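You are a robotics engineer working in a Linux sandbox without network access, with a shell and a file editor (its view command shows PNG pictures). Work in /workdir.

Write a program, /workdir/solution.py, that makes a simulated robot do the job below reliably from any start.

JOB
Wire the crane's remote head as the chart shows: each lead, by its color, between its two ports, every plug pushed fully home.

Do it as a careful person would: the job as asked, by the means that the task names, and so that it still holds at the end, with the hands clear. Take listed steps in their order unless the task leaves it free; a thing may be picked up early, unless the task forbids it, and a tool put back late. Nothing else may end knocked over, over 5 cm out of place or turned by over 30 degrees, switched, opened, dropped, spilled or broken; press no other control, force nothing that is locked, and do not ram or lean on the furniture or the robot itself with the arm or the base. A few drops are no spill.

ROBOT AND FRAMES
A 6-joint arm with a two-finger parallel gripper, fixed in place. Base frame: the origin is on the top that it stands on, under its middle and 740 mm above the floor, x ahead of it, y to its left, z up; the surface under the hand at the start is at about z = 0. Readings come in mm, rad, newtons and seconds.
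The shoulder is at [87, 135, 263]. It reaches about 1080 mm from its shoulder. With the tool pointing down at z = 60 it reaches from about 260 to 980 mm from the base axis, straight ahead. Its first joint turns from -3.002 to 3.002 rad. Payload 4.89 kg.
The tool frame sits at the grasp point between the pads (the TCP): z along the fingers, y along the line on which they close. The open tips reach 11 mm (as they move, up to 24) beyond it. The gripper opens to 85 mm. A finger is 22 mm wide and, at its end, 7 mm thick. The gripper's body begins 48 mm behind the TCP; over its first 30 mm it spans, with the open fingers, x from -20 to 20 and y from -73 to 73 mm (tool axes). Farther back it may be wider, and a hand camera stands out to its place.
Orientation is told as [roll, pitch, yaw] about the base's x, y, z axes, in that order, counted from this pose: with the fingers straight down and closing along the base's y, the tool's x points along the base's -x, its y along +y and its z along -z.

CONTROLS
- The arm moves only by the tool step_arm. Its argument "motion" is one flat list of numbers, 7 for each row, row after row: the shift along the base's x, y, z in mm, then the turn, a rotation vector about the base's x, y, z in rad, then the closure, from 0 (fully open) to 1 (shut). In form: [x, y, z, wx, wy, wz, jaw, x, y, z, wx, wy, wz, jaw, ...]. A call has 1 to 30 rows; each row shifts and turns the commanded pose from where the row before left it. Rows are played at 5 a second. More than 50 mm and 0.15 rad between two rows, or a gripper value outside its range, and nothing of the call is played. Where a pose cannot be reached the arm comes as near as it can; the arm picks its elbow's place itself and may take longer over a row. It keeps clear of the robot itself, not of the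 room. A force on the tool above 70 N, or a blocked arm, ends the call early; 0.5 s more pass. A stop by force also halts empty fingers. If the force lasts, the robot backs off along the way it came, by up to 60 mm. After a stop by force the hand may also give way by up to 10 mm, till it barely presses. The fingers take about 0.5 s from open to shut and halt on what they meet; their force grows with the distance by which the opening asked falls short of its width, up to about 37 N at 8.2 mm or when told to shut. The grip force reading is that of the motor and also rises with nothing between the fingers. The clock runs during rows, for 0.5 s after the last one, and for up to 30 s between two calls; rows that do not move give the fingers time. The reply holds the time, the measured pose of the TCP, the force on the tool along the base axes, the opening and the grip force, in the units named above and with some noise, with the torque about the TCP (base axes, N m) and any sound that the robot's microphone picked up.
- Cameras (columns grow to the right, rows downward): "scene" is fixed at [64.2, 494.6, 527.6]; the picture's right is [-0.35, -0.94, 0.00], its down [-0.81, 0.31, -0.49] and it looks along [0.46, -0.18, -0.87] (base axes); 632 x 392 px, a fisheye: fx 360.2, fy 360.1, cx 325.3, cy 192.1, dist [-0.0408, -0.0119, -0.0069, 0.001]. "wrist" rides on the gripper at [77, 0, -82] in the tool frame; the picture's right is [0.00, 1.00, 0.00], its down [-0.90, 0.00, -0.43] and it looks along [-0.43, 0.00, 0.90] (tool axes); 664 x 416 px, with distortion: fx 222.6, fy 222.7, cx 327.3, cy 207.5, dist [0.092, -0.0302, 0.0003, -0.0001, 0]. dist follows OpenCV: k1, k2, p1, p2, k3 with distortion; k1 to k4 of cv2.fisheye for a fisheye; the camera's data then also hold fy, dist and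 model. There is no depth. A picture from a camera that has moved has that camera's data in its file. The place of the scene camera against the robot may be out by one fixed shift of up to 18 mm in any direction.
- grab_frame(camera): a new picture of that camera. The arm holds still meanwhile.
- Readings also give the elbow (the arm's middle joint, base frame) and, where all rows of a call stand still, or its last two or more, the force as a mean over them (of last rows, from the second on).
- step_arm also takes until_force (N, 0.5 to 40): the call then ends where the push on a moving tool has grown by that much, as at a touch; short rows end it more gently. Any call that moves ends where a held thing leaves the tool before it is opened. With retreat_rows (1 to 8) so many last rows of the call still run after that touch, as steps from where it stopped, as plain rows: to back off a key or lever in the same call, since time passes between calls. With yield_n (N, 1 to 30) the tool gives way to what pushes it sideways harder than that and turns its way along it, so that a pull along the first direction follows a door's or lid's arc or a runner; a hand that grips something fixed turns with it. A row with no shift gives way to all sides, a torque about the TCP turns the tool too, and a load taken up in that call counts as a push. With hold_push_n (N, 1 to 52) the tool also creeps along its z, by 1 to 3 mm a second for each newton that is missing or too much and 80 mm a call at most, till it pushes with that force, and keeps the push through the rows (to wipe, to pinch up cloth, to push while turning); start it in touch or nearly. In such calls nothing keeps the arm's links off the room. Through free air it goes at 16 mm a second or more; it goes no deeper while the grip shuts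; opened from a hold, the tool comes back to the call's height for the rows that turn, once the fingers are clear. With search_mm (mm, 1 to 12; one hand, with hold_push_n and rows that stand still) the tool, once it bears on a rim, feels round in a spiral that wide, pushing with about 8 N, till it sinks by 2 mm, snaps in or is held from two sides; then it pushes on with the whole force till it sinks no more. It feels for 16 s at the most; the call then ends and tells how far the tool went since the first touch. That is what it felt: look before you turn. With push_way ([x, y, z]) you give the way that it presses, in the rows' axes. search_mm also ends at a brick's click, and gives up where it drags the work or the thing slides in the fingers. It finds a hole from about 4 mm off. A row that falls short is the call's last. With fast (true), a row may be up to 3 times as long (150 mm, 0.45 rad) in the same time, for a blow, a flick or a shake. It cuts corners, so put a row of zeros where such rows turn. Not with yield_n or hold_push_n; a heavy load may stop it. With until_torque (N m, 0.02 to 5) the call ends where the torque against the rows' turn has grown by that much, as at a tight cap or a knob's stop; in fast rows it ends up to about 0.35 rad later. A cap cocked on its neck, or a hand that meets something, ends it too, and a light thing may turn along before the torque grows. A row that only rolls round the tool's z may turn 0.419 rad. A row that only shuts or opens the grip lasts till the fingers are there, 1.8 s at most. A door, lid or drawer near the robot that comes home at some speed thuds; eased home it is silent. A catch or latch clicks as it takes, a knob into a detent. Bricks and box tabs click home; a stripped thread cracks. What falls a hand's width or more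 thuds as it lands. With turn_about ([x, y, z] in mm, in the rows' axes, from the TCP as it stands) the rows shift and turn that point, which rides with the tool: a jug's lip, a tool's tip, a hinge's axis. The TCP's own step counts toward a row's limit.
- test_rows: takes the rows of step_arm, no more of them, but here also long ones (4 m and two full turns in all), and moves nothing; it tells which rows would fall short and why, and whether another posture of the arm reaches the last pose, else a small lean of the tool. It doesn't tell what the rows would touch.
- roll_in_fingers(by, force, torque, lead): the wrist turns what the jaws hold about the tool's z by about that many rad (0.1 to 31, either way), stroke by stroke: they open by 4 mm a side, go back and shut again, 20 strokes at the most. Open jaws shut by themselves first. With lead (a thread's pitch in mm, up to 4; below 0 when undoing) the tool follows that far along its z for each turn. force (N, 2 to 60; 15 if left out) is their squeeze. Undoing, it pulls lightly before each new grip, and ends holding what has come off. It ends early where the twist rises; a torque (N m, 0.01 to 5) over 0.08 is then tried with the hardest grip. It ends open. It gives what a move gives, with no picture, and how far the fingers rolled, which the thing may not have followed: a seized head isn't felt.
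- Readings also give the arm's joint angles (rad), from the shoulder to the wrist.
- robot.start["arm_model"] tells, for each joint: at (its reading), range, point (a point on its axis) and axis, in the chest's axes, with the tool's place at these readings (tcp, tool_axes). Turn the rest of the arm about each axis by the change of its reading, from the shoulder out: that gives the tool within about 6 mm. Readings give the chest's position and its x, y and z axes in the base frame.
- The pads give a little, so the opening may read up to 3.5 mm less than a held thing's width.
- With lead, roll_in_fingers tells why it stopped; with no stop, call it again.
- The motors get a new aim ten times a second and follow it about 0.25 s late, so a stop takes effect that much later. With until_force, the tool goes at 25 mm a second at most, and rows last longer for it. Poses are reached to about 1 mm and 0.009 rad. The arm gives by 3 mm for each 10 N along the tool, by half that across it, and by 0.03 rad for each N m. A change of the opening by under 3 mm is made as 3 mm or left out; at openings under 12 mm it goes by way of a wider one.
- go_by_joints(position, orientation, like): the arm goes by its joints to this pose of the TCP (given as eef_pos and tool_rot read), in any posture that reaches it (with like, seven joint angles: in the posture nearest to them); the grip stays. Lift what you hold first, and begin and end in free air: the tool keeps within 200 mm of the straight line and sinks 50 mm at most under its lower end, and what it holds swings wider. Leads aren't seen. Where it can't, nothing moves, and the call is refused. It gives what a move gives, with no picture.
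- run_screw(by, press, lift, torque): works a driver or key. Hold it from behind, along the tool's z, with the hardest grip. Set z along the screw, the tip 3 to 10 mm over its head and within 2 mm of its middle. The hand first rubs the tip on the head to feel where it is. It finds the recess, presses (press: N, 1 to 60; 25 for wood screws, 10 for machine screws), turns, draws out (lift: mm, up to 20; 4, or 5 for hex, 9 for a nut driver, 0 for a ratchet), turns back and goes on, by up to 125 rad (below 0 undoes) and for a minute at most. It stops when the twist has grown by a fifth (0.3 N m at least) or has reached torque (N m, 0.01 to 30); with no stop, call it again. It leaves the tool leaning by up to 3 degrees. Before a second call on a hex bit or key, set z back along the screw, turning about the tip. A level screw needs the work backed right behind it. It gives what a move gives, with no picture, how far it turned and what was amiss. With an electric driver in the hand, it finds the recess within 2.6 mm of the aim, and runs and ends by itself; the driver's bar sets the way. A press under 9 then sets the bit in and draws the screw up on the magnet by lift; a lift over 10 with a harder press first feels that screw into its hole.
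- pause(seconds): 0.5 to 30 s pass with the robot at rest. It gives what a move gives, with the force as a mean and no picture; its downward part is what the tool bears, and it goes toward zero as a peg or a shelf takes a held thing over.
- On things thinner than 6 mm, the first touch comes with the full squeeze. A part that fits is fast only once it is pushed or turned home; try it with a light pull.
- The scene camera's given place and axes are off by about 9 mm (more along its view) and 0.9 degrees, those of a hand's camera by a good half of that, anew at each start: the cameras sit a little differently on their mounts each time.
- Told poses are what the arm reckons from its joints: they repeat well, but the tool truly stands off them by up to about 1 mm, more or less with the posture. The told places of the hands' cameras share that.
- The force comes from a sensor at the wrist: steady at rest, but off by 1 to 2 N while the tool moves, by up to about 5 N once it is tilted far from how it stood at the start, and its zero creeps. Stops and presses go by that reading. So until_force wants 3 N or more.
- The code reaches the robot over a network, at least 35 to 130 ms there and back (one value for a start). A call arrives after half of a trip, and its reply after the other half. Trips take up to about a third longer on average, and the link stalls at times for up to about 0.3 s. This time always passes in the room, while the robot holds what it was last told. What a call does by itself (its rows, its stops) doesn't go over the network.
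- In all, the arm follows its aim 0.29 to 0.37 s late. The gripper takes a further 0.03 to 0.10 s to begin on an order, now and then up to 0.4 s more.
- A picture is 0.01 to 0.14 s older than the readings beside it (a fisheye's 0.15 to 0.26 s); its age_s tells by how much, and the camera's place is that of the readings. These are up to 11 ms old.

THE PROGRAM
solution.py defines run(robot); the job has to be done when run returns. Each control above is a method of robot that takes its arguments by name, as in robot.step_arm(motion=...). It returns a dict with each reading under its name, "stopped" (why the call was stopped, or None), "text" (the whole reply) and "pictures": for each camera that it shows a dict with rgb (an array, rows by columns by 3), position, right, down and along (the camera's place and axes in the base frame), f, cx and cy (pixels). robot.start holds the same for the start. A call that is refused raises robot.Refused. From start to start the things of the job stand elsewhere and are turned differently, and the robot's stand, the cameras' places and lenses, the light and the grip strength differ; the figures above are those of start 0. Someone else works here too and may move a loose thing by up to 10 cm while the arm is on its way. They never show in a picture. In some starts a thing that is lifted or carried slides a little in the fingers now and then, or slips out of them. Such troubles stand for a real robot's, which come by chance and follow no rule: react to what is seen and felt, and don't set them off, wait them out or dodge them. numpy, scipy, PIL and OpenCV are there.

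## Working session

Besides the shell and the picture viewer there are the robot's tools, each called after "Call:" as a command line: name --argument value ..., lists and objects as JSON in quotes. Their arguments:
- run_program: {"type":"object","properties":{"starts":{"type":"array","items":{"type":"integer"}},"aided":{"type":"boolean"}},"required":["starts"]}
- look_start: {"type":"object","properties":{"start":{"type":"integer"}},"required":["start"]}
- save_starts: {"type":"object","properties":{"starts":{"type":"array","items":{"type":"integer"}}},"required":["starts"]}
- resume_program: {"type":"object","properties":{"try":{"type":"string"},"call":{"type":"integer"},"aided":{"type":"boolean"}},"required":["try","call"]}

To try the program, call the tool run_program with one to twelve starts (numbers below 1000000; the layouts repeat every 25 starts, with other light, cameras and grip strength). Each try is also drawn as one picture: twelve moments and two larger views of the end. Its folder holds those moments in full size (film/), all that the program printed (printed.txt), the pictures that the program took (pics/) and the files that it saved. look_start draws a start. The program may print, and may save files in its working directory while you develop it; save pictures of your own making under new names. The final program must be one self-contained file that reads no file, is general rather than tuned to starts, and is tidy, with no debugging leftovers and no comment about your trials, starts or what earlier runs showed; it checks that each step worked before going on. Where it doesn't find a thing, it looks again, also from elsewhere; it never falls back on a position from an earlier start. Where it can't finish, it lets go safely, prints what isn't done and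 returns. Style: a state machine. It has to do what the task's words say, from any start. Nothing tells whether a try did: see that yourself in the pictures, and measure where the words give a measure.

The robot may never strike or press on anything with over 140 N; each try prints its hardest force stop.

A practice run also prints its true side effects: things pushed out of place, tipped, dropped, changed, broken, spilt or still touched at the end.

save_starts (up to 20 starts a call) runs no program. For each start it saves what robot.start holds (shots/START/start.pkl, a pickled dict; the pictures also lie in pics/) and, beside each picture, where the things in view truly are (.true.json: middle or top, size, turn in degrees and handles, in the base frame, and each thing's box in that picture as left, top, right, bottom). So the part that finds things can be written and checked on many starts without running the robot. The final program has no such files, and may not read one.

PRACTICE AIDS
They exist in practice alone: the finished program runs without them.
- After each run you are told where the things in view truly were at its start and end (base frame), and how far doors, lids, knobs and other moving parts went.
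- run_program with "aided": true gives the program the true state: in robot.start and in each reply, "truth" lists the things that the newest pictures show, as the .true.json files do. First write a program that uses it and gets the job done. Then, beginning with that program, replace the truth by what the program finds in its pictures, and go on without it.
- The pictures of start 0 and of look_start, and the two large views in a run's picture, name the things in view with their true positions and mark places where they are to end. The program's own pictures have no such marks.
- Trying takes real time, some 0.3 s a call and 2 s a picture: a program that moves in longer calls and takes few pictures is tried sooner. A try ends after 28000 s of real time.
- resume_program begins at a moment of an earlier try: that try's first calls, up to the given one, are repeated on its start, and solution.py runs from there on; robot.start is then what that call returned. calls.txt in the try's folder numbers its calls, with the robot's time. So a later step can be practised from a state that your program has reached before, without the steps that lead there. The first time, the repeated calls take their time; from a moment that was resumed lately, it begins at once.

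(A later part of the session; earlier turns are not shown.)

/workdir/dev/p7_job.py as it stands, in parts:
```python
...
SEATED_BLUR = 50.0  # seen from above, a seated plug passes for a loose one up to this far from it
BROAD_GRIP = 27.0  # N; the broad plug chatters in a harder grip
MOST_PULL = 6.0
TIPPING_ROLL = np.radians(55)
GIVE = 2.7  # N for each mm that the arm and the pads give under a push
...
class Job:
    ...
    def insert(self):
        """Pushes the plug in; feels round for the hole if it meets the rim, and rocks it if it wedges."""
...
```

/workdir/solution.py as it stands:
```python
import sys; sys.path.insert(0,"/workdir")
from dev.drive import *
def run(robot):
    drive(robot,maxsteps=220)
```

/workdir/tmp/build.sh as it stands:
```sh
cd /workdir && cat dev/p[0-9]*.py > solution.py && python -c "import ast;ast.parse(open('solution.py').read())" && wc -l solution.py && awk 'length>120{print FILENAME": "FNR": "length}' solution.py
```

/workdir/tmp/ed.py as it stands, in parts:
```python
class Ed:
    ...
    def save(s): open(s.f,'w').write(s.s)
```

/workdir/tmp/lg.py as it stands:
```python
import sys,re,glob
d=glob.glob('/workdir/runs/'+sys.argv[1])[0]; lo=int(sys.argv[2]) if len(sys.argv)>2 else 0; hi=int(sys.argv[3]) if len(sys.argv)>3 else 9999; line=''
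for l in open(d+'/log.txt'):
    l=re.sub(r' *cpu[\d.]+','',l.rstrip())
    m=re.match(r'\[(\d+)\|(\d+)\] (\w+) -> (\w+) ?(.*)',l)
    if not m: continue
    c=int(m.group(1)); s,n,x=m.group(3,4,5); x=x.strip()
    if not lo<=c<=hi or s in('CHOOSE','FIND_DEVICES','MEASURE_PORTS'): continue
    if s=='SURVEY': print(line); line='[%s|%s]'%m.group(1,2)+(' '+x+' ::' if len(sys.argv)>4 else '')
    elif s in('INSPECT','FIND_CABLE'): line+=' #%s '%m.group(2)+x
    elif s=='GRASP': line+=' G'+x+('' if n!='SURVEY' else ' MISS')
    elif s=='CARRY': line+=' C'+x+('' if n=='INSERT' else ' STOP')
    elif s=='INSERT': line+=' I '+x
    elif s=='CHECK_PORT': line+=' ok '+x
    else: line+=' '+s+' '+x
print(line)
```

Call:
run_program --starts '[250,256,259,266,252,263,255,261,270,271,272,273]'

```text
start 250: the program ran to its end; ended at 656 s after 447 calls; force stops 0; side effects: none; picture: runs/045_start250/film.png
truly, at the start (base frame, mm): red lead middle [781.0, 295.0, 3.0]; red plug middle [678.0, 345.0, 7.0], turned 77.0 degrees; red plug middle [666.0, 295.0, 7.0], turned 77.0 degrees; green lead middle [726.0, 425.0, 3.0]; green plug middle [598.0, 457.0, 7.0], turned 88.0 degrees; green plug middle [596.0, 405.0, 7.0], turned 88.0 degrees; blue lead middle [379.0, 549.0, 3.0]; blue plug middle [500.0, 499.0, 7.0], turned -124.0 degrees; blue plug middle [471.0, 456.0, 7.0], turned -124.0 degrees; white lead middle [336.0, 317.0, 3.0]; white plug middle [447.0, 347.0, 7.0], turned -89.0 degrees; white plug middle [449.0, 295.0, 7.0], turned -89.0 degrees
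truly, at the end (base frame, mm): red lead middle [752.0, 350.0, 22.0]; red plug middle [700.0, 241.0, 40.0], turned -180.0 degrees; red plug middle [805.0, 241.0, 40.0], turned -180.0 degrees; green lead middle [564.0, 362.0, 19.0]; green plug middle [485.0, 240.0, 40.0], turned 180.0 degrees; green plug middle [640.0, 240.0, 40.0], turned -180.0 degrees; blue lead middle [502.0, 362.0, 21.0]; blue plug middle [580.0, 239.0, 40.0], turned -180.0 degrees; blue plug middle [425.0, 239.0, 40.0], turned -180.0 degrees; white lead middle [308.0, 349.0, 20.0]; white plug middle [365.0, 242.0, 40.0], turned -180.0 degrees; white plug middle [250.0, 242.0, 39.0], turned 180.0 degrees
R R W W G G B B | 8 {}

start 256: the program ran to its end; ended at 872 s after 535 calls; force stops 0; side effects: none; picture: runs/045_start256/film.png
truly, at the start (base frame, mm): red lead middle [823.0, -366.0, 3.0]; red plug middle [720.0, -315.0, 7.0], turned 77.0 degrees; red plug middle [708.0, -365.0, 7.0], turned 77.0 degrees; green lead middle [603.0, -272.0, 3.0]; green plug middle [565.0, -152.0, 7.0], turned 20.0 degrees; green plug middle [516.0, -170.0, 7.0], turned 20.0 degrees; blue lead middle [547.0, 113.0, 3.0]; blue plug middle [612.0, -1.0, 7.0], turned -162.0 degrees; blue plug middle [563.0, -17.0, 7.0], turned -162.0 degrees; white lead middle [411.0, 11.0, 3.0]; white plug middle [507.0, -53.0, 7.0], turned -137.0 degrees; white plug middle [469.0, -88.0, 7.0], turned -137.0 degrees; wiring chart middle [319.0, -416.0, 183.0], turned 135.0 degrees
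truly, at the end (base frame, mm): red lead middle [744.0, -320.0, 22.0]; green lead middle [612.0, -172.0, 20.0]; green plug middle [477.0, -209.0, 40.0], turned 135.0 degrees; green plug middle [586.0, -319.0, 40.0], turned 135.0 degrees; blue lead middle [575.0, -134.0, 21.0]; blue plug middle [544.0, -276.0, 40.0], turned 135.0 degrees; blue plug middle [434.0, -166.0, 40.0], turned 135.0 degrees; white lead middle [429.0, -6.0, 21.0]; white plug middle [394.0, -122.0, 40.0], turned 135.0 degrees; white plug middle [312.0, -41.0, 40.0], turned 135.0 degrees
R R w:slid w:slid W W g:slid G G B B | 8 {}

start 259: the program ran to its end; ended at 744 s after 481 calls; force stops 0; side effects: none; picture: runs/045_start259/film.png
truly, at the start (base frame, mm): red lead middle [259.0, -840.0, 12.0]; red plug middle [317.0, -756.0, 6.0], turned -37.0 degrees; red plug middle [276.0, -724.0, 6.0], turned -37.0 degrees; green lead middle [370.0, -769.0, 3.0]; green plug middle [462.0, -676.0, 7.0], turned -33.0 degrees; green plug middle [419.0, -647.0, 7.0], turned -33.0 degrees; blue lead middle [396.0, -440.0, 3.0]; blue plug middle [335.0, -504.0, 7.0], turned 170.0 degrees; blue plug middle [284.0, -495.0, 7.0], turned 170.0 degrees; white lead middle [359.0, -318.0, 3.0]; white plug middle [358.0, -433.0, 6.0], turned 166.0 degrees; white plug middle [308.0, -421.0, 6.0], turned 166.0 degrees; wiring chart middle [-19.0, -570.0, 183.0], turned 90.0 degrees
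truly, at the end (base frame, mm): red lead middle [346.0, -783.0, 27.0]; red plug middle [241.0, -750.0, 40.0], turned 90.0 degrees; red plug middle [241.0, -855.0, 40.0], turned 90.0 degrees; green lead middle [362.0, -611.0, 19.0]; green plug middle [239.0, -535.0, 40.0], turned 90.0 degrees; green plug middle [239.0, -690.0, 40.0], turned 90.0 degrees; blue lead middle [267.0, -592.0, 25.0]; blue plug middle [239.0, -630.0, 40.0], turned 90.0 degrees; blue plug middle [240.0, -475.0, 40.0], turned 90.0 degrees; white lead middle [349.0, -357.0, 20.0]; white plug middle [242.0, -415.0, 40.0], turned 90.0 degrees; white plug middle [242.0, -300.0, 39.0], turned 90.0 degrees
R R W W b:slid B B hook srch G^ G | 8 {}

start 266: the program ran to its end; ended at 764 s after 494 calls; force stops 0; side effects: none; picture: runs/045_start266/film.png
truly, at the start (base frame, mm): red lead middle [279.0, -851.0, 3.0]; red plug middle [296.0, -737.0, 7.0], turned 4.0 degrees; red plug middle [244.0, -741.0, 7.0], turned 4.0 degrees; green lead middle [293.0, -686.0, 3.0]; green plug middle [291.0, -590.0, 7.0], turned -24.0 degrees; green plug middle [244.0, -569.0, 7.0], turned -24.0 degrees; blue lead middle [420.0, -366.0, 3.0]; blue plug middle [409.0, -497.0, 7.0], turned 164.0 degrees; blue plug middle [359.0, -483.0, 7.0], turned 164.0 degrees; white lead middle [282.0, -394.0, 3.0]; white plug middle [308.0, -506.0, 7.0], turned 180.0 degrees; white plug middle [256.0, -506.0, 7.0], turned 180.0 degrees
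truly, at the end (base frame, mm): red lead middle [297.0, -802.0, 20.0]; red plug middle [189.0, -750.0, 40.0], turned 90.0 degrees; red plug middle [190.0, -855.0, 40.0], turned 90.0 degrees; green lead middle [293.0, -622.0, 21.0]; green plug middle [188.0, -690.0, 40.0], turned 90.0 degrees; green plug middle [188.0, -535.0, 40.0], turned 90.0 degrees; blue lead middle [310.0, -552.0, 21.0]; blue plug middle [188.0, -630.0, 40.0], turned 90.0 degrees; blue plug middle [188.0, -475.0, 40.0], turned 90.0 degrees; white lead middle [297.0, -357.0, 21.0]; white plug middle [190.0, -415.0, 40.0], turned 90.0 degrees; white plug middle [190.0, -300.0, 40.0], turned 90.0 degrees
r:? R^ R W W g:slid G G B B | 8 {}

start 252: the program ran to its end; ended at 991 s after 587 calls; force stops 0; side effects: none; picture: runs/045_start252/film.png
truly, at the start (base frame, mm): red lead middle [761.0, 302.0, 4.0]; red plug middle [663.0, 362.0, 7.0], turned 72.0 degrees; red plug middle [646.0, 313.0, 7.0], turned 71.0 degrees; green lead middle [650.0, 358.0, 3.0]; green plug middle [538.0, 428.0, 7.0], turned 69.0 degrees; green plug middle [520.0, 380.0, 7.0], turned 69.0 degrees; blue lead middle [312.0, 393.0, 4.0]; blue plug middle [427.0, 451.0, 7.0], turned -77.0 degrees; blue plug middle [445.0, 401.0, 7.0], turned -73.0 degrees; white lead middle [271.0, 357.0, 4.0]; white plug middle [382.0, 320.0, 7.0], turned -117.0 degrees; white plug middle [352.0, 281.0, 7.0], turned -120.0 degrees; wiring chart middle [520.0, -19.0, 183.0], turned 180.0 degrees
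truly, at the end (base frame, mm): red lead middle [747.0, 348.0, 28.0]; red plug middle [700.0, 241.0, 40.0], turned -180.0 degrees; red plug middle [805.0, 241.0, 40.0], turned 0.0 degrees; green lead middle [564.0, 362.0, 19.0]; green plug middle [485.0, 239.0, 40.0], turned -180.0 degrees; green plug middle [640.0, 239.0, 40.0], turned -180.0 degrees; blue lead middle [502.0, 361.0, 19.0]; blue plug middle [580.0, 239.0, 40.0], turned -180.0 degrees; blue plug middle [425.0, 239.0, 40.0], turned 180.0 degrees; white lead middle [313.0, 349.0, 21.0]; white plug middle [365.0, 242.0, 40.0], turned -180.0 degrees; white plug middle [250.0, 242.0, 40.0], turned -180.0 degrees
hook srch R^ R hook W^ W srch rock g:noins G G b:snag b:slid hook B^ srch B | 8 {'left the': 1}

start 263: the program ran to its end; ended at 711 s after 454 calls; force stops 0; side effects: none; picture: runs/045_start263/film.png
truly, at the start (base frame, mm): red lead middle [330.0, -723.0, 3.0]; red plug middle [362.0, -613.0, 7.0], turned -3.0 degrees; red plug middle [310.0, -610.0, 7.0], turned -3.0 degrees; green lead middle [520.0, -769.0, 3.0]; green plug middle [493.0, -640.0, 7.0], turned 23.0 degrees; green plug middle [445.0, -661.0, 7.0], turned 23.0 degrees; blue lead middle [393.0, -356.0, 4.0]; blue plug middle [362.0, -477.0, 7.0], turned 150.0 degrees; blue plug middle [323.0, -471.0, 7.0], turned 160.0 degrees; white lead middle [434.0, -450.0, 5.0]; white plug middle [468.0, -565.0, 7.0], turned -175.0 degrees; white plug middle [416.0, -557.0, 7.0], turned -173.0 degrees
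truly, at the end (base frame, mm): red lead middle [350.0, -803.0, 22.0]; red plug middle [241.0, -750.0, 40.0], turned 90.0 degrees; red plug middle [241.0, -855.0, 40.0], turned 90.0 degrees; green lead middle [362.0, -613.0, 21.0]; green plug middle [239.0, -535.0, 40.0], turned 90.0 degrees; green plug middle [239.0, -690.0, 40.0], turned 90.0 degrees; blue lead middle [362.0, -552.0, 20.0]; blue plug middle [239.0, -630.0, 40.0], turned 90.0 degrees; blue plug middle [239.0, -475.0, 40.0], turned 90.0 degrees; white lead middle [348.0, -359.0, 19.0]; white plug middle [242.0, -415.0, 40.0], turned 90.0 degrees; white plug middle [242.0, -300.0, 40.0], turned 90.0 degrees
R R hook W^ W B B G G | 8 {}

start 255: the program ran to its end; ended at 720 s after 464 calls; force stops 0; side effects: none; picture: runs/045_start255/film.png
truly, at the start (base frame, mm): red lead middle [679.0, 344.0, 4.0]; red plug middle [563.0, 357.0, 7.0], turned 95.0 degrees; red plug middle [571.0, 306.0, 7.0], turned 96.0 degrees; green lead middle [671.0, 359.0, 4.0]; green plug middle [581.0, 452.0, 7.0], turned 61.0 degrees; green plug middle [549.0, 409.0, 7.0], turned 53.0 degrees; blue lead middle [252.0, 334.0, 3.0]; blue plug middle [341.0, 430.0, 7.0], turned -54.0 degrees; blue plug middle [371.0, 388.0, 7.0], turned -54.0 degrees; white lead middle [347.0, 342.0, 4.0]; white plug middle [462.0, 363.0, 7.0], turned -98.0 degrees; white plug middle [455.0, 312.0, 7.0], turned -98.0 degrees
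truly, at the end (base frame, mm): red lead middle [752.0, 350.0, 22.0]; red plug middle [700.0, 241.0, 40.0], turned -180.0 degrees; red plug middle [805.0, 241.0, 40.0], turned -180.0 degrees; green lead middle [565.0, 362.0, 20.0]; green plug middle [485.0, 239.0, 40.0], turned 180.0 degrees; green plug middle [640.0, 239.0, 40.0], turned -180.0 degrees; blue lead middle [502.0, 362.0, 25.0]; blue plug middle [425.0, 239.0, 40.0], turned 0.0 degrees; blue plug middle [580.0, 239.0, 40.0], turned 0.0 degrees; white lead middle [301.0, 348.0, 21.0]; white plug middle [365.0, 242.0, 40.0], turned -180.0 degrees; white plug middle [250.0, 242.0, 40.0], turned 180.0 degrees
R R b:park W W G G B B | 8 {}

start 261: the program ran to its end; ended at 874 s after 532 calls; force stops 0; side effects: none; picture: runs/045_start261/film.png
truly, at the start (base frame, mm): red lead middle [325.0, -862.0, 4.0]; red plug middle [331.0, -747.0, 7.0], turned 9.0 degrees; red plug middle [281.0, -756.0, 7.0], turned 8.0 degrees; green lead middle [327.0, -760.0, 3.0]; green plug middle [365.0, -634.0, 7.0], turned -5.0 degrees; green plug middle [313.0, -629.0, 7.0], turned -5.0 degrees; blue lead middle [385.0, -283.0, 3.0]; blue plug middle [431.0, -406.0, 7.0], turned -171.0 degrees; blue plug middle [380.0, -414.0, 7.0], turned -171.0 degrees; white lead middle [381.0, -473.0, 3.0]; white plug middle [441.0, -573.0, 7.0], turned 174.0 degrees; white plug middle [390.0, -568.0, 7.0], turned 174.0 degrees; wiring chart middle [-19.0, -570.0, 183.0], turned 90.0 degrees
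truly, at the end (base frame, mm): red lead middle [350.0, -802.0, 22.0]; red plug middle [241.0, -750.0, 40.0], turned 90.0 degrees; red plug middle [241.0, -855.0, 40.0], turned 90.0 degrees; green lead middle [361.0, -618.0, 19.0]; green plug middle [239.0, -535.0, 40.0], turned 90.0 degrees; green plug middle [239.0, -690.0, 40.0], turned 90.0 degrees; blue lead middle [362.0, -551.0, 24.0]; blue plug middle [240.0, -475.0, 40.0], turned -90.0 degrees; blue plug middle [239.0, -630.0, 40.0], turned -90.0 degrees; white lead middle [342.0, -333.0, 21.0]; white plug middle [242.0, -415.0, 40.0], turned 90.0 degrees; white plug middle [242.0, -300.0, 39.0], turned 90.0 degrees
R R b:park W w:? w:? W G G b:tip B B | 8 {}

start 270: the program ran to its end; ended at 900 s after 544 calls; force stops 0; side effects: none; picture: runs/045_start270/film.png
truly, at the start (base frame, mm): red lead middle [682.0, 269.0, 5.0]; red plug middle [587.0, 322.0, 7.0], turned 65.0 degrees; red plug middle [565.0, 275.0, 7.0], turned 65.0 degrees; green lead middle [816.0, 358.0, 3.0]; green plug middle [704.0, 427.0, 7.0], turned 70.0 degrees; green plug middle [686.0, 379.0, 7.0], turned 70.0 degrees; blue lead middle [330.0, 379.0, 4.0]; blue plug middle [444.0, 436.0, 7.0], turned -83.0 degrees; blue plug middle [465.0, 387.0, 7.0], turned -79.0 degrees; white lead middle [372.0, 352.0, 3.0]; white plug middle [486.0, 333.0, 7.0], turned -113.0 degrees; white plug middle [465.0, 285.0, 7.0], turned -113.0 degrees; wiring chart middle [605.0, -14.0, 183.0], turned 178.0 degrees
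truly, at the end (base frame, mm): red lead middle [740.0, 347.0, 22.0]; red plug middle [700.0, 241.0, 40.0], turned -180.0 degrees; red plug middle [805.0, 241.0, 40.0], turned -180.0 degrees; green lead middle [564.0, 362.0, 25.0]; green plug middle [640.0, 239.0, 40.0], turned 0.0 degrees; green plug middle [485.0, 239.0, 40.0], turned 0.0 degrees; blue lead middle [502.0, 362.0, 22.0]; blue plug middle [580.0, 239.0, 40.0], turned -180.0 degrees; blue plug middle [425.0, 239.0, 40.0], turned 180.0 degrees; white lead middle [308.0, 350.0, 20.0]; white plug middle [365.0, 242.0, 40.0], turned -180.0 degrees; white plug middle [250.0, 242.0, 39.0], turned -180.0 degrees
w:slid W w:slid W g:park r:? R^ R G G B B | 8 {}

start 271: the program ran to its end; ended at 751 s after 463 calls; force stops 0; side effects: none; picture: runs/045_start271/film.png
truly, at the start (base frame, mm): red lead middle [767.0, 287.0, 3.0]; red plug middle [664.0, 335.0, 7.0], turned 75.0 degrees; red plug middle [650.0, 285.0, 7.0], turned 75.0 degrees; green lead middle [691.0, 365.0, 3.0]; green plug middle [586.0, 436.0, 7.0], turned 59.0 degrees; green plug middle [560.0, 391.0, 7.0], turned 59.0 degrees; blue lead middle [291.0, 346.0, 4.0]; blue plug middle [374.0, 446.0, 7.0], turned -55.0 degrees; blue plug middle [409.0, 407.0, 7.0], turned -50.0 degrees; white lead middle [264.0, 309.0, 6.0]; white plug middle [378.0, 339.0, 7.0], turned -84.0 degrees; white plug middle [373.0, 286.0, 7.0], turned -86.0 degrees; wiring chart middle [520.0, -19.0, 183.0], turned 180.0 degrees
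truly, at the end (base frame, mm): red lead middle [749.0, 350.0, 22.0]; green lead middle [555.0, 361.0, 19.0]; green plug middle [485.0, 239.0, 40.0], turned -180.0 degrees; green plug middle [640.0, 239.0, 40.0], turned -180.0 degrees; blue lead middle [504.0, 362.0, 20.0]; blue plug middle [580.0, 239.0, 40.0], turned -180.0 degrees; blue plug middle [425.0, 239.0, 40.0], turned -180.0 degrees; white lead middle [308.0, 348.0, 19.0]; white plug middle [365.0, 242.0, 40.0], turned -180.0 degrees; white plug middle [250.0, 242.0, 40.0], turned -180.0 degrees
R R hook W^ W G G b:? B^ B | 8 {}

start 272: the program ran to its end; ended at 985 s after 570 calls; force stops 0; side effects: none; picture: runs/045_start272/film.png
truly, at the start (base frame, mm): red lead middle [364.0, -764.0, 3.0]; red plug middle [344.0, -647.0, 7.0], turned 36.0 degrees; red plug middle [302.0, -678.0, 7.0], turned 36.0 degrees; green lead middle [421.0, -855.0, 3.0]; green plug middle [467.0, -732.0, 7.0], turned -9.0 degrees; green plug middle [415.0, -723.0, 7.0], turned -9.0 degrees; blue lead middle [401.0, -347.0, 4.0]; blue plug middle [404.0, -478.0, 7.0], turned 170.0 degrees; blue plug middle [353.0, -469.0, 7.0], turned 168.0 degrees; white lead middle [367.0, -459.0, 3.0]; white plug middle [384.0, -572.0, 7.0], turned 175.0 degrees; white plug middle [332.0, -568.0, 7.0], turned 175.0 degrees; wiring chart middle [-18.0, -586.0, 183.0], turned 89.0 degrees
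truly, at the end (base frame, mm): red lead middle [347.0, -820.0, 21.0]; green lead middle [361.0, -611.0, 17.0]; green plug middle [240.0, -535.0, 40.0], turned 90.0 degrees; green plug middle [240.0, -690.0, 40.0], turned 90.0 degrees; blue lead middle [362.0, -552.0, 23.0]; blue plug middle [239.0, -475.0, 40.0], turned -90.0 degrees; blue plug middle [239.0, -630.0, 40.0], turned -90.0 degrees; white lead middle [349.0, -357.0, 21.0]; white plug middle [242.0, -415.0, 40.0], turned 90.0 degrees; white plug middle [242.0, -300.0, 40.0], turned 90.0 degrees
g:park R R b:park W W G srch rock G b:slid B B | 8 {}

start 273: the program ran to its end; ended at 676 s after 446 calls; force stops 0; side effects: none; picture: runs/045_start273/film.png
truly, at the start (base frame, mm): red lead middle [394.0, -838.0, 4.0]; red plug middle [383.0, -723.0, 7.0], turned 18.0 degrees; red plug middle [333.0, -740.0, 7.0], turned 19.0 degrees; green lead middle [409.0, -764.0, 3.0]; green plug middle [406.0, -632.0, 7.0], turned 14.0 degrees; green plug middle [355.0, -646.0, 7.0], turned 9.0 degrees; blue lead middle [457.0, -489.0, 3.0]; blue plug middle [547.0, -586.0, 7.0], turned -149.0 degrees; blue plug middle [502.0, -613.0, 7.0], turned -149.0 degrees; white lead middle [320.0, -420.0, 3.0]; white plug middle [365.0, -526.0, 7.0], turned -170.0 degrees; white plug middle [314.0, -535.0, 7.0], turned -170.0 degrees
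truly, at the end (base frame, mm): red lead middle [350.0, -802.0, 22.0]; red plug middle [241.0, -750.0, 40.0], turned 90.0 degrees; red plug middle [241.0, -855.0, 40.0], turned 90.0 degrees; green lead middle [361.0, -614.0, 20.0]; green plug middle [239.0, -535.0, 40.0], turned 90.0 degrees; green plug middle [239.0, -690.0, 40.0], turned 90.0 degrees; blue lead middle [362.0, -551.0, 21.0]; blue plug middle [239.0, -630.0, 40.0], turned 90.0 degrees; blue plug middle [239.0, -475.0, 40.0], turned 90.0 degrees; white lead middle [349.0, -357.0, 21.0]; white plug middle [241.0, -415.0, 40.0], turned 90.0 degrees; white plug middle [241.0, -300.0, 40.0], turned 90.0 degrees
R R W W G G B B | 8 {}
```

```bash
cd /workdir; for r in 255 270 252 272 256; do echo "== $r"; python tmp/lg.py 045_start$r | cut -c1-300 | tail -n +4; done
```

```text
== 255
[109|33] #37 B(-275,152,7) h126 m0.81 >aside HIGH {L0 r-7 b2 hi op30 f15 c40} Gw15.1 PARK lane(-232,313)>(48,313)
[138|41] #45 W(-197,94,7) h51 m0.82 >-390 {FL-33 b0 op36 sw-51 f39 c4} Gw21.1 C I 0.2:12 ok 
[178|50] #53 W(-182,137,7) h66 m0.87 >-275 {L0 b4 op36 sw-66 f0 c26} Gw21.1 C I -0.0:18 ok 
[216|58] #62 G(-50,167,7) h-98 m0.83 >0 {FL-33 b0 op30 sw98 f0 c42} Gw15.1 C I 1.1:14S ok 
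[257|67] #70 G(-37,222,7) h-95 m0.81 >-155 {FL-33 b0 op30 sw95 f0 c101} Gw15.1 C I 1.2:12 ok 
[296|75] #79 B(-314,270,7) h-51 m0.84 >-215 {FL-33 b0 op30 sw51 f0 c179} Gw14.9 C I 2.1:14 ok 
[336|84] #87 B(27,314,7) h122 m0.84 >-60 {L0 b4 op30 sw-122 f4 c150} Gw15.1 C I 0.9:14 ok 
[375|92] PRESS_HOME  CHECK_ALL  FINISH 
== 270
[104|33] #36 W(-210,119,7) h51 m0.86 >-275 {L0 r7 b4 op30 sw-51 f48 c15} Gw21.6 C STOP PUT_DOWN to(-275,99) TIP
[132|40] #43 W(-271,90,7) h40 m0.90 >-275 {FL-33 b0 op36 sw-40 f0 c35} Gw21.2 C I -0.1:13 ok 
[169|48] #52 G(52,146,7) h-109 m0.88 >aside HIGH {L0 b2 op30 f0 c76} Gw15.2 PARK lane(-18,310)>(-298,310)
[198|56] #60 R(-69,41,6) h-115 m0.79 p-5 >165 {none of 192} #63 R(-48,89,7) h-115 m0.81 >60 HIGH {FL-18 b2 op28 sw115 f8 c9} Gw13.1 Clane(-120,310)>(60,95) I 1.5:14S ok 
[250|68] #74 R(-74,350,7) h-169 m0.82 >165 {L0 b8 op28 sw-191 f71 c166} Gw13.1 C I 1.0:11S ok 
[296|79] #84 G(42,273,7) h52 m0.87 >0 {L0 b4 op30 sw-52 f0 c137} Gw15.2 C I 0.2:10S ok 
[338|89] #92 G(-245,298,7) h-119 m0.84 >-155 {FL-33 b0 op30 sw119 f0 c65} Gw15.2 C I 1.0:13 ok 
[377|97] #101 B(-218,160,7) h68 m0.81 >-215 {L0 b4 op30 sw-68 f0 c29} Gw15.2 C I 0.7:10 ok 
[418|106] #109 B(-199,209,7) h62 m0.82 >-60 {L0 b4 op30 sw-62 f0 c54} Gw14.7 C I 0.5:11 ok 
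[456|114] PRESS_HOME  CHECK_ALL  FINISH 
== 252
[122|34] #38 W(-263,91,7) h62 m0.88 >-275 HIGH {L0 b4 op36 sw-62 f0 c24} Gw21.1 Clane(-135,332)>(-275,90) I -0.2:11 ok 
[166|43] #50 W(-160,354,7) h168 m0.77 >-390 {FL-33 b0 op36 sw192 f0 c28} Gw21.1 C I 0.7:17 ok 
[215|55] #59 G(-113,147,7) h-108 m0.82 >0 {FL-33 b0 op30 sw108 f0 c59} Gw15.2 C I 14.5:-0 12.7:-0 11.1:3 11.0:11 srch8.2 3.6:0 0.4:0 -2.1:0 -4.5:0 r-6.3 r-7.0 PUT_DOWN 
[260|63] #67 G(-37,30,7) h-39 m0.84 >0 {L20 b6 op24 sw39 f85 c3} Gw15.2 C I -0.6:14 ok 
[302|72] #75 G(-73,182,7) h-100 m0.79 >-155 {FL-33 b0 op30 sw100 f0 c54} Gw15.2 C I -0.1:16 ok 
[342|80] #84 B(-299,165,7) h161 m0.77 >-60 HIGH {L0 b12 op24 sw-161 f79 c27} Gw14.9 Clane(-200,340)>(-60,97) STOP PUT_BACK 
[370|88] #94 B(-277,215,7) h129 m0.81 >-60 HIGH {L20 r-7 b2 op30 sw-129 f0 c14} Gw15.2 Clane(-197,338)>(-57,96) STOP PUT_DOWN to(-230,99) TIP
[408|98] #103 B(-243,280,7) h-96 m0.83 >-215 HIGH {FL-33 b0 op30 sw96 f0 c113} Gw15.2 Clane(-311,363)>(-215,99) I 1.4:11S ok 
[455|108] #111 B(-186,342,7) h132 m0.82 >-60 {L0 b4 op30 sw-132 f0 c166} Gw14.9 C I 14.4:0 13.2:3 13.0:9 srch5.7 1.0:9S ok 
[494|116] PRESS_HOME  CHECK_ALL  FINISH 
== 272
[107|33] #36 R(-35,116,6) h-52 m0.82 >60 {L0 b4 op28 sw52 f0 c35} Gw13.1 C I 0.1:15 ok 
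[146|41] #45 B(-229,124,7) h78 m0.81 >aside HIGH {L25 r-7 b2 hi op30 f67 c22} Gw15.7 PARK lane(-292,313)>(-12,313)
[175|49] #54 W(-126,102,6) h84 m0.87 >-390 {L0 b4 op36 sw-84 f0 c25} Gw21.1 C I -0.8:11 ok 
[218|59] #62 W(-167,150,6) h78 m0.87 >-275 {L0 b4 op36 sw-78 f0 c27} Gw21.1 C I -0.6:13 ok 
[257|67] #77 G(-180,258,7) h-7 m0.78 >-155 {L0 b4 op30 sw7 f0 c94} Gw15.4 C I -0.1:10S ok 
[309|82] #87 G(51,335,7) h95 m0.87 p-8 >0 {L0 b4 op30 sw-95 f57 c132} Gw15.4 C I 14.2:1 11.4:0 10.7:4 10.7:12 srch4.6 4.6:6 4.5:14 3.9:18 3.1:23 r1.8 r-2.0S r-2.0S ok 
[358|92] #96 B(-45,142,7) h11 m0.83 >-60 HIGH {L20 r13 b2 op30 sw-11 f53 c51} Gw16.0 Clane(-245,311)>(-65,97) STOP PUT_DOWN to(28,164) TIP
[390|100] #106 B(29,164,7) h2 m0.79 >-60 {L0 b4 op30 sw-2 f0 c78} Gw15.4 C I -0.4:15 ok 
[435|111] #116 B(-195,276,7) h-99 m0.81 >-215 {FL-33 b0 op30 sw99 f0 c113} Gw15.4 C I 1.7:14S ok 
[478|121] PRESS_HOME  CHECK_ALL  FINISH 
== 256
[114|33] #37 W(-251,89,7) h88 m0.89 >-390 {L0 r-7 b4 op36 sw-88 f0 c31} Gw21.5 C STOP PUT_DOWN to(-417,92) TIP
[145|41] #45 W(-418,92,7) h-1 m0.92 >-390 {L20 r-7 b2 op36 sw1 f27 c82} Gw21.5 C STOP PUT_DOWN to(-362,92) TIP
[174|49] #55 W(-360,87,7) h14 m0.90 >-390 {FL-33 b0 op36 sw-14 f0 c73} Gw21.2 C I 0.2:18 ok 
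[220|60] #63 W(-252,145,7) h61 m0.90 >-275 {FL-33 b0 op36 sw-61 f0 c51} Gw20.8 C I 0.1:17 ok 
[259|68] #72 G(-148,61,7) h-115 m0.89 >0 {FL0 r-7 b4 op30 sw115 f0 c6} Gw14.8 C STOP PUT_DOWN to(-71,79) TIP
[292|76] #80 G(-70,76,7) h-10 m0.89 >0 {L0 b4 op30 sw10 f0 c25} Gw15.2 C I 0.6:13S ok 
[331|85] #88 G(-110,90,7) h-38 m0.89 >-155 {L0 b4 op30 sw38 f0 c25} Gw14.8 C I 0.4:12 ok 
[371|93] #97 B(-237,209,7) h63 m0.86 >-215 {L0 b4 op30 sw-63 f0 c55} Gw15.2 C I 1.7:10S ok 
[411|102] #105 B(-183,266,7) h110 m0.86 >-60 {L0 b4 op30 sw-110 f0 c96} Gw14.8 C I 1.3:16 ok 
[450|110] PRESS_HOME  CHECK_ALL  FINISH 
```

```bash
cd /workdir && cat > tmp/e1.py <<'EOF'
import sys; sys.path.insert(0,'/workdir')
from tmp.ed import Ed
e=Ed('dev/p7_job.py')
e.sub("BROAD_GRIP = 27.0  # N; the broad plug chatters in a harder grip","BROAD_GRIP = 27.0  # N, on the broad white plug while it is pushed")
e.sub("MOST_PULL = 6.0\n","MOST_PULL = 6.0  # N, on a lead while it is carried\n")
e.save()
EOF
python tmp/e1.py; sh tmp/build.sh; python tmp/unused.py; grep -n "#" solution.py | grep -v "# ----" | cut -c1-170; grep -n "open(\|pickle\|truth\|import" solution.py; cp solution.py old/sol_046.py; cp -r dev old/dev046
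```

```text
1687 solution.py
128:        self.heard = set()  # a plug snaps as it goes home and pops as it comes out
314:          "TILT": (34.8, 12.2, -0.2), "VIDEO": (51.0, 12.2, 0.4)}  # width, height, offset along u
329:# The chart: the colour of the lead that each port takes.
728:# Boxes round the row, the head's camera, the screen, the joystick and the chart: u, half width, front v, top.
734:# Ways to hold a plug: with the camera ahead of it or not, the hand's lean, and what speaks against it.
840:    offset: np.ndarray  # of its middle from the TCP, in the hand's axes
850:    yaw: float  # of the hand, counted without wrapping
853:    back: float  # of the fingertips' middle, behind the body's
854:    lift: float  # of the fingertips' lowest edge, over the table or what the plug lies on
935:LOOKOUTS = [  # two rounds of place, yaw and lean
938:ROW_VIEWS = [(70, 140, 140, 0, 50), (-110, 140, 140, 0, 50), (-290, 140, 140, 0, 50)]  # u, v, z, turn and lean
941:PLUG_VIEWS = [(30, 62, -15), (30, -62, -15), (-75, 0, 0)]  # ahead of the plug, beside it, and lean
942:LEAD_VIEWS = [(0, 0), (0, 70), (70, 30), (-70, 30)]  # u and v from its middle
947:PLUGGING_FOULING, CABLE_FOULING, MOVING_FOULING = 160.0, 500.0, 1500.0  # the most, in cubic mm
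952:SEATED_BLUR = 50.0  # seen from above, a seated plug passes for a loose one up to this far from it
953:BROAD_GRIP = 27.0  # N, on the broad white plug while it is pushed
954:MOST_PULL = 6.0  # N, on a lead while it is carried
956:GIVE = 2.7  # N for each mm that the arm and the pads give under a push
957:SQUEEZE, SQUEEZE_TRAVEL = 4.5, 8.2  # N for each mm that the fingers are asked past a thing, up to that many mm
995:        self.found = {}  # what may be plugs, by colour and number of surveys
996:        self.mistaken, self.awkward = [], []  # what was no plug, and plugs that can't be plugged in as they lie
998:        self.plug = self.port = None  # with no port, the plug is only moved aside
6:from collections import Counter
7:from dataclasses import dataclass, replace
8:from enum import Enum, auto
9:from functools import cache
10:from itertools import product
12:import cv2
13:import numpy as np
14:from scipy.ndimage import distance_transform_edt
15:from scipy.optimize import least_squares
16:from scipy.spatial.transform import Rotation
```

Call:
run_program --starts '[300,301,302,303,304,305,306,307,308,309,310,311]'

```text
start 300: the program ran to its end; ended at 684 s after 451 calls; force stops 0; side effects: none; picture: runs/046_start300/film.png
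truly, at the start (base frame, mm): red lead middle [781.0, 295.0, 3.0]; red plug middle [678.0, 345.0, 7.0], turned 77.0 degrees; red plug middle [666.0, 295.0, 7.0], turned 77.0 degrees; green lead middle [726.0, 425.0, 3.0]; green plug middle [598.0, 457.0, 7.0], turned 88.0 degrees; green plug middle [596.0, 405.0, 7.0], turned 88.0 degrees; blue lead middle [379.0, 549.0, 3.0]; blue plug middle [500.0, 499.0, 7.0], turned -124.0 degrees; blue plug middle [471.0, 456.0, 7.0], turned -124.0 degrees; white lead middle [336.0, 317.0, 3.0]; white plug middle [447.0, 347.0, 7.0], turned -89.0 degrees; white plug middle [449.0, 295.0, 7.0], turned -89.0 degrees
truly, at the end (base frame, mm): red lead middle [752.0, 350.0, 22.0]; red plug middle [700.0, 241.0, 40.0], turned -180.0 degrees; red plug middle [805.0, 241.0, 40.0], turned -180.0 degrees; green lead middle [564.0, 362.0, 20.0]; green plug middle [485.0, 239.0, 40.0], turned -180.0 degrees; green plug middle [640.0, 239.0, 40.0], turned -180.0 degrees; blue lead middle [502.0, 362.0, 21.0]; blue plug middle [580.0, 240.0, 40.0], turned -180.0 degrees; blue plug middle [425.0, 239.0, 40.0], turned -180.0 degrees; white lead middle [308.0, 350.0, 19.0]; white plug middle [365.0, 242.0, 40.0], turned -180.0 degrees; white plug middle [250.0, 243.0, 38.0], turned 180.0 degrees
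All eight plugs are home.

start 301: the program ran to its end; ended at 1117 s after 660 calls; force stops 0; side effects: none; picture: runs/046_start301/film.png
truly, at the start (base frame, mm): red lead middle [246.0, -721.0, 3.0]; red plug middle [238.0, -606.0, 7.0], turned 17.0 degrees; red plug middle [188.0, -622.0, 7.0], turned 17.0 degrees; green lead middle [394.0, -791.0, 3.0]; green plug middle [392.0, -659.0, 7.0], turned 12.0 degrees; green plug middle [341.0, -670.0, 7.0], turned 12.0 degrees; blue lead middle [323.0, -379.0, 3.0]; blue plug middle [301.0, -508.0, 7.0], turned 159.0 degrees; blue plug middle [253.0, -490.0, 7.0], turned 159.0 degrees; white lead middle [335.0, -470.0, 10.0]; white plug middle [349.0, -583.0, 7.0], turned 169.0 degrees; white plug middle [298.0, -573.0, 7.0], turned 169.0 degrees; wiring chart middle [-119.0, -570.0, 183.0], turned 90.0 degrees
truly, at the end (base frame, mm): red lead middle [250.0, -802.0, 22.0]; red plug middle [141.0, -750.0, 40.0], turned 90.0 degrees; red plug middle [141.0, -855.0, 40.0], turned 91.0 degrees; green lead middle [262.0, -613.0, 20.0]; green plug middle [139.0, -535.0, 40.0], turned 90.0 degrees; green plug middle [139.0, -690.0, 40.0], turned 90.0 degrees; blue lead middle [259.0, -558.0, 17.0]; blue plug middle [139.0, -630.0, 40.0], turned 90.0 degrees; blue plug middle [140.0, -475.0, 40.0], turned 90.0 degrees; white lead middle [246.0, -348.0, 26.0]; white plug middle [142.0, -415.0, 40.0], turned 90.0 degrees; white plug middle [142.0, -300.0, 40.0], turned 90.0 degrees
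All eight plugs are home.

start 302: the program ran to its end; ended at 813 s after 483 calls; force stops 0; side effects: none; picture: runs/046_start302/film.png
truly, at the start (base frame, mm): red lead middle [761.0, 302.0, 4.0]; red plug middle [663.0, 362.0, 7.0], turned 72.0 degrees; red plug middle [646.0, 313.0, 7.0], turned 71.0 degrees; green lead middle [650.0, 358.0, 3.0]; green plug middle [538.0, 428.0, 7.0], turned 69.0 degrees; green plug middle [520.0, 380.0, 7.0], turned 69.0 degrees; blue lead middle [312.0, 393.0, 4.0]; blue plug middle [427.0, 451.0, 7.0], turned -77.0 degrees; blue plug middle [445.0, 401.0, 7.0], turned -73.0 degrees; white lead middle [271.0, 357.0, 4.0]; white plug middle [382.0, 320.0, 7.0], turned -117.0 degrees; white plug middle [352.0, 281.0, 7.0], turned -120.0 degrees
truly, at the end (base frame, mm): red lead middle [752.0, 350.0, 22.0]; red plug middle [700.0, 241.0, 40.0], turned -180.0 degrees; red plug middle [805.0, 241.0, 40.0], turned -180.0 degrees; green lead middle [562.0, 361.0, 18.0]; green plug middle [485.0, 239.0, 40.0], turned -180.0 degrees; green plug middle [640.0, 239.0, 40.0], turned -180.0 degrees; blue lead middle [511.0, 295.0, 22.0]; blue plug middle [425.0, 239.0, 40.0], turned -180.0 degrees; blue plug middle [580.0, 240.0, 40.0], turned 180.0 degrees; white lead middle [312.0, 350.0, 20.0]; white plug middle [365.0, 242.0, 40.0], turned -180.0 degrees; white plug middle [250.0, 244.0, 39.0], turned -180.0 degrees
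All eight plugs are home.

start 303: the program ran to its end; ended at 827 s after 517 calls; force stops 0; side effects: none; picture: runs/046_start303/film.png
truly, at the start (base frame, mm): red lead middle [758.0, -333.0, 3.0]; red plug middle [711.0, -228.0, 7.0], turned 37.0 degrees; red plug middle [669.0, -259.0, 7.0], turned 37.0 degrees; green lead middle [620.0, -215.0, 3.0]; green plug middle [559.0, -164.0, 7.0], turned 15.0 degrees; green plug middle [509.0, -177.0, 7.0], turned 15.0 degrees; blue lead middle [462.0, 38.0, 3.0]; blue plug middle [587.0, -2.0, 7.0], turned -119.0 degrees; blue plug middle [562.0, -47.0, 7.0], turned -119.0 degrees; white lead middle [552.0, -58.0, 3.0]; white plug middle [657.0, -97.0, 7.0], turned -157.0 degrees; white plug middle [609.0, -117.0, 7.0], turned -157.0 degrees; wiring chart middle [336.0, -418.0, 183.0], turned 136.0 degrees
truly, at the end (base frame, mm): red lead middle [744.0, -320.0, 22.0]; green lead middle [584.0, -163.0, 19.0]; green plug middle [477.0, -209.0, 40.0], turned 135.0 degrees; green plug middle [587.0, -319.0, 40.0], turned 135.0 degrees; blue lead middle [568.0, -146.0, 24.0]; blue plug middle [435.0, -167.0, 40.0], turned 135.0 degrees; blue plug middle [544.0, -276.0, 40.0], turned 135.0 degrees; white lead middle [393.0, 6.0, 22.0]; white plug middle [394.0, -123.0, 39.0], turned 135.0 degrees; white plug middle [312.0, -42.0, 40.0], turned 135.0 degrees
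All eight plugs are home.

start 304: the program ran to its end; ended at 770 s after 476 calls; force stops 0; side effects: none; picture: runs/046_start304/film.png
truly, at the start (base frame, mm): red lead middle [827.0, 310.0, 3.0]; red plug middle [735.0, 379.0, 7.0], turned 66.0 degrees; red plug middle [714.0, 331.0, 7.0], turned 66.0 degrees; green lead middle [711.0, 384.0, 3.0]; green plug middle [582.0, 410.0, 7.0], turned 90.0 degrees; green plug middle [582.0, 358.0, 7.0], turned 90.0 degrees; blue lead middle [261.0, 356.0, 3.0]; blue plug middle [389.0, 387.0, 7.0], turned -88.0 degrees; blue plug middle [391.0, 335.0, 7.0], turned -88.0 degrees; white lead middle [400.0, 334.0, 3.0]; white plug middle [514.0, 349.0, 7.0], turned -96.0 degrees; white plug middle [509.0, 298.0, 7.0], turned -95.0 degrees
truly, at the end (base frame, mm): red lead middle [782.0, 325.0, 30.0]; red plug middle [700.0, 241.0, 40.0], turned -180.0 degrees; red plug middle [805.0, 241.0, 40.0], turned 1.0 degrees; green lead middle [564.0, 362.0, 20.0]; green plug middle [485.0, 239.0, 40.0], turned -180.0 degrees; green plug middle [640.0, 239.0, 40.0], turned -180.0 degrees; blue lead middle [501.0, 362.0, 24.0]; blue plug middle [425.0, 239.0, 40.0], turned 0.0 degrees; blue plug middle [580.0, 240.0, 40.0], turned 0.0 degrees; white lead middle [307.0, 349.0, 21.0]; white plug middle [365.0, 242.0, 40.0], turned -180.0 degrees; white plug middle [250.0, 242.0, 40.0], turned 180.0 degrees
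All eight plugs are home.

start 305: the program ran to its end; ended at 760 s after 468 calls; force stops 0; side effects: none; picture: runs/046_start305/film.png
truly, at the start (base frame, mm): red lead middle [679.0, 344.0, 4.0]; red plug middle [563.0, 357.0, 7.0], turned 95.0 degrees; red plug middle [571.0, 306.0, 7.0], turned 96.0 degrees; green lead middle [671.0, 359.0, 4.0]; green plug middle [581.0, 452.0, 7.0], turned 61.0 degrees; green plug middle [549.0, 409.0, 7.0], turned 53.0 degrees; blue lead middle [252.0, 334.0, 3.0]; blue plug middle [341.0, 430.0, 7.0], turned -54.0 degrees; blue plug middle [371.0, 388.0, 7.0], turned -54.0 degrees; white lead middle [347.0, 342.0, 4.0]; white plug middle [462.0, 363.0, 7.0], turned -98.0 degrees; white plug middle [455.0, 312.0, 7.0], turned -98.0 degrees
truly, at the end (base frame, mm): red lead middle [752.0, 350.0, 22.0]; red plug middle [700.0, 241.0, 40.0], turned -180.0 degrees; red plug middle [805.0, 241.0, 40.0], turned -180.0 degrees; green lead middle [563.0, 362.0, 19.0]; green plug middle [485.0, 239.0, 40.0], turned 180.0 degrees; green plug middle [640.0, 239.0, 40.0], turned -180.0 degrees; blue lead middle [534.0, 338.0, 33.0]; blue plug middle [425.0, 239.0, 40.0], turned 180.0 degrees; blue plug middle [580.0, 239.0, 40.0], turned 180.0 degrees; white lead middle [301.0, 349.0, 21.0]; white plug middle [365.0, 242.0, 40.0], turned -180.0 degrees; white plug middle [250.0, 242.0, 39.0], turned 180.0 degrees
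All eight plugs are home.

start 306: the program ran to its end; ended at 899 s after 573 calls; force stops 0; side effects: none; picture: runs/046_start306/film.png
truly, at the start (base frame, mm): red lead middle [823.0, -366.0, 3.0]; red plug middle [720.0, -315.0, 7.0], turned 77.0 degrees; red plug middle [708.0, -365.0, 7.0], turned 77.0 degrees; green lead middle [603.0, -272.0, 3.0]; green plug middle [565.0, -152.0, 7.0], turned 20.0 degrees; green plug middle [516.0, -170.0, 7.0], turned 20.0 degrees; blue lead middle [547.0, 113.0, 3.0]; blue plug middle [612.0, -1.0, 7.0], turned -162.0 degrees; blue plug middle [563.0, -17.0, 7.0], turned -162.0 degrees; white lead middle [411.0, 11.0, 3.0]; white plug middle [507.0, -53.0, 7.0], turned -137.0 degrees; white plug middle [469.0, -88.0, 7.0], turned -137.0 degrees
truly, at the end (base frame, mm): red lead middle [743.0, -320.0, 22.0]; red plug middle [704.0, -434.0, 40.0], turned 135.0 degrees; green lead middle [612.0, -172.0, 20.0]; green plug middle [477.0, -209.0, 40.0], turned 135.0 degrees; green plug middle [586.0, -319.0, 40.0], turned 135.0 degrees; blue lead middle [575.0, -134.0, 21.0]; blue plug middle [544.0, -276.0, 40.0], turned 135.0 degrees; blue plug middle [434.0, -166.0, 40.0], turned 135.0 degrees; white lead middle [429.0, -6.0, 21.0]; white plug middle [394.0, -123.0, 40.0], turned 135.0 degrees; white plug middle [312.0, -41.0, 40.0], turned 135.0 degrees
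All eight plugs are home.

start 307: the program ran to its end; ended at 755 s after 453 calls; force stops 0; side effects: none; picture: runs/046_start307/film.png
truly, at the start (base frame, mm): red lead middle [328.0, -823.0, 4.0]; red plug middle [375.0, -717.0, 7.0], turned -15.0 degrees; red plug middle [327.0, -710.0, 7.0], turned -13.0 degrees; green lead middle [370.0, -813.0, 4.0]; green plug middle [472.0, -736.0, 7.0], turned -39.0 degrees; green plug middle [435.0, -694.0, 7.0], turned -36.0 degrees; blue lead middle [460.0, -382.0, 3.0]; blue plug middle [403.0, -501.0, 7.0], turned 142.0 degrees; blue plug middle [361.0, -469.0, 7.0], turned 142.0 degrees; white lead middle [296.0, -454.0, 3.0]; white plug middle [351.0, -555.0, 7.0], turned -165.0 degrees; white plug middle [301.0, -569.0, 7.0], turned -165.0 degrees; wiring chart middle [-19.0, -570.0, 183.0], turned 90.0 degrees
truly, at the end (base frame, mm): red lead middle [348.0, -796.0, 28.0]; red plug middle [241.0, -750.0, 40.0], turned 90.0 degrees; red plug middle [241.0, -855.0, 40.0], turned -89.0 degrees; green lead middle [361.0, -619.0, 19.0]; green plug middle [239.0, -535.0, 40.0], turned 90.0 degrees; green plug middle [239.0, -690.0, 40.0], turned 90.0 degrees; blue lead middle [362.0, -552.0, 21.0]; blue plug middle [239.0, -630.0, 40.0], turned 90.0 degrees; blue plug middle [239.0, -475.0, 40.0], turned 90.0 degrees; white lead middle [349.0, -356.0, 21.0]; white plug middle [241.0, -415.0, 40.0], turned 90.0 degrees; white plug middle [241.0, -300.0, 39.0], turned 90.0 degrees
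All eight plugs are home.

start 308: the program ran to its end; ended at 825 s after 507 calls; force stops 0; side effects: none; picture: runs/046_start308/film.png
truly, at the start (base frame, mm): red lead middle [385.0, -827.0, 3.0]; red plug middle [364.0, -713.0, 7.0], turned 23.0 degrees; red plug middle [316.0, -734.0, 7.0], turned 23.0 degrees; green lead middle [275.0, -685.0, 5.0]; green plug middle [340.0, -577.0, 7.0], turned -28.0 degrees; green plug middle [294.0, -553.0, 7.0], turned -28.0 degrees; blue lead middle [404.0, -417.0, 4.0]; blue plug middle [499.0, -507.0, 7.0], turned -145.0 degrees; blue plug middle [456.0, -538.0, 7.0], turned -146.0 degrees; white lead middle [355.0, -377.0, 4.0]; white plug middle [344.0, -492.0, 7.0], turned 163.0 degrees; white plug middle [295.0, -475.0, 7.0], turned 161.0 degrees; wiring chart middle [-24.0, -585.0, 183.0], turned 90.0 degrees
truly, at the end (base frame, mm): red lead middle [350.0, -802.0, 22.0]; red plug middle [241.0, -750.0, 40.0], turned 90.0 degrees; red plug middle [241.0, -855.0, 40.0], turned 90.0 degrees; green lead middle [343.0, -621.0, 22.0]; green plug middle [239.0, -690.0, 40.0], turned 90.0 degrees; green plug middle [239.0, -535.0, 40.0], turned 90.0 degrees; blue lead middle [362.0, -551.0, 21.0]; blue plug middle [239.0, -630.0, 40.0], turned 90.0 degrees; blue plug middle [239.0, -475.0, 40.0], turned 90.0 degrees; white lead middle [348.0, -358.0, 19.0]; white plug middle [241.0, -415.0, 40.0], turned 90.0 degrees; white plug middle [241.0, -300.0, 39.0], turned 90.0 degrees
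All eight plugs are home.

start 309: the program ran to its end; ended at 823 s after 486 calls; force stops 0; side effects: none; picture: runs/046_start309/film.png
truly, at the start (base frame, mm): red lead middle [259.0, -840.0, 12.0]; red plug middle [317.0, -756.0, 6.0], turned -37.0 degrees; red plug middle [276.0, -724.0, 6.0], turned -37.0 degrees; green lead middle [370.0, -769.0, 3.0]; green plug middle [462.0, -676.0, 7.0], turned -33.0 degrees; green plug middle [419.0, -647.0, 7.0], turned -33.0 degrees; blue lead middle [396.0, -440.0, 3.0]; blue plug middle [335.0, -504.0, 7.0], turned 170.0 degrees; blue plug middle [284.0, -495.0, 7.0], turned 170.0 degrees; white lead middle [359.0, -318.0, 3.0]; white plug middle [358.0, -433.0, 6.0], turned 166.0 degrees; white plug middle [308.0, -421.0, 6.0], turned 166.0 degrees; wiring chart middle [-19.0, -570.0, 183.0], turned 90.0 degrees
truly, at the end (base frame, mm): red lead middle [346.0, -784.0, 27.0]; red plug middle [241.0, -750.0, 40.0], turned 90.0 degrees; red plug middle [241.0, -855.0, 40.0], turned 90.0 degrees; green lead middle [361.0, -617.0, 19.0]; green plug middle [239.0, -535.0, 40.0], turned 90.0 degrees; green plug middle [239.0, -690.0, 40.0], turned 90.0 degrees; blue lead middle [301.0, -574.0, 19.0]; blue plug middle [240.0, -475.0, 40.0], turned 90.0 degrees; blue plug middle [240.0, -630.0, 40.0], turned 90.0 degrees; white lead middle [349.0, -357.0, 21.0]; white plug middle [242.0, -415.0, 40.0], turned 90.0 degrees; white plug middle [242.0, -300.0, 40.0], turned 90.0 degrees
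All eight plugs are home.

start 310: the program did not end by itself; ended at 570 s after 367 calls; force stops 0; side effects: none; picture: runs/046_start310/film.png
truly, at the start (base frame, mm): red lead middle [293.0, -830.0, 3.0]; red plug middle [363.0, -744.0, 7.0], turned -33.0 degrees; red plug middle [320.0, -716.0, 7.0], turned -33.0 degrees; green lead middle [350.0, -709.0, 7.0]; green plug middle [334.0, -639.0, 7.0], turned -28.0 degrees; green plug middle [288.0, -614.0, 7.0], turned -28.0 degrees; blue lead middle [449.0, -298.0, 3.0]; blue plug middle [450.0, -429.0, 7.0], turned 169.0 degrees; blue plug middle [399.0, -419.0, 7.0], turned 169.0 degrees; white lead middle [389.0, -459.0, 3.0]; white plug middle [359.0, -570.0, 6.0], turned 152.0 degrees; white plug middle [313.0, -546.0, 6.0], turned 152.0 degrees; wiring chart middle [-16.0, -544.0, 183.0], turned 88.0 degrees
truly, at the end (base frame, mm): red lead middle [349.0, -799.0, 22.0]; red plug middle [241.0, -750.0, 40.0], turned 90.0 degrees; red plug middle [241.0, -855.0, 40.0], turned 90.0 degrees; green lead middle [348.0, -581.0, 26.0]; green plug middle [240.0, -535.0, 40.0], turned 90.0 degrees; green plug middle [239.0, -690.0, 40.0], turned 90.0 degrees; blue lead middle [590.0, -623.0, 15.0]; blue plug middle [509.0, -461.0, 7.0], turned 37.0 degrees; blue plug middle [554.0, -797.0, 7.0], turned -45.0 degrees; white lead middle [349.0, -357.0, 21.0]; white plug middle [242.0, -415.0, 40.0], turned 90.0 degrees; white plug middle [242.0, -300.0, 40.0], turned 90.0 degrees

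start 311: the program ran to its end; ended at 908 s after 525 calls; force stops 0; side effects: none; picture: runs/046_start311/film.png
truly, at the start (base frame, mm): red lead middle [325.0, -862.0, 4.0]; red plug middle [331.0, -746.0, 7.0], turned 9.0 degrees; red plug middle [281.0, -756.0, 7.0], turned 8.0 degrees; green lead middle [327.0, -759.0, 3.0]; green plug middle [365.0, -633.0, 7.0], turned -5.0 degrees; green plug middle [313.0, -628.0, 7.0], turned -5.0 degrees; blue lead middle [384.0, -282.0, 3.0]; blue plug middle [431.0, -405.0, 7.0], turned -171.0 degrees; blue plug middle [380.0, -414.0, 7.0], turned -171.0 degrees; white lead middle [381.0, -473.0, 3.0]; white plug middle [441.0, -573.0, 7.0], turned 174.0 degrees; white plug middle [389.0, -568.0, 7.0], turned 174.0 degrees
truly, at the end (base frame, mm): red lead middle [350.0, -802.0, 22.0]; red plug middle [241.0, -750.0, 40.0], turned 90.0 degrees; red plug middle [241.0, -855.0, 40.0], turned 90.0 degrees; green lead middle [361.0, -618.0, 19.0]; green plug middle [239.0, -535.0, 40.0], turned 90.0 degrees; green plug middle [239.0, -690.0, 40.0], turned 90.0 degrees; blue lead middle [362.0, -551.0, 25.0]; blue plug middle [239.0, -475.0, 40.0], turned -90.0 degrees; blue plug middle [239.0, -630.0, 40.0], turned -90.0 degrees; white lead middle [341.0, -331.0, 20.0]; white plug middle [241.0, -415.0, 39.0], turned 90.0 degrees; white plug middle [241.0, -300.0, 39.0], turned 90.0 degrees
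All eight plugs are home.
```

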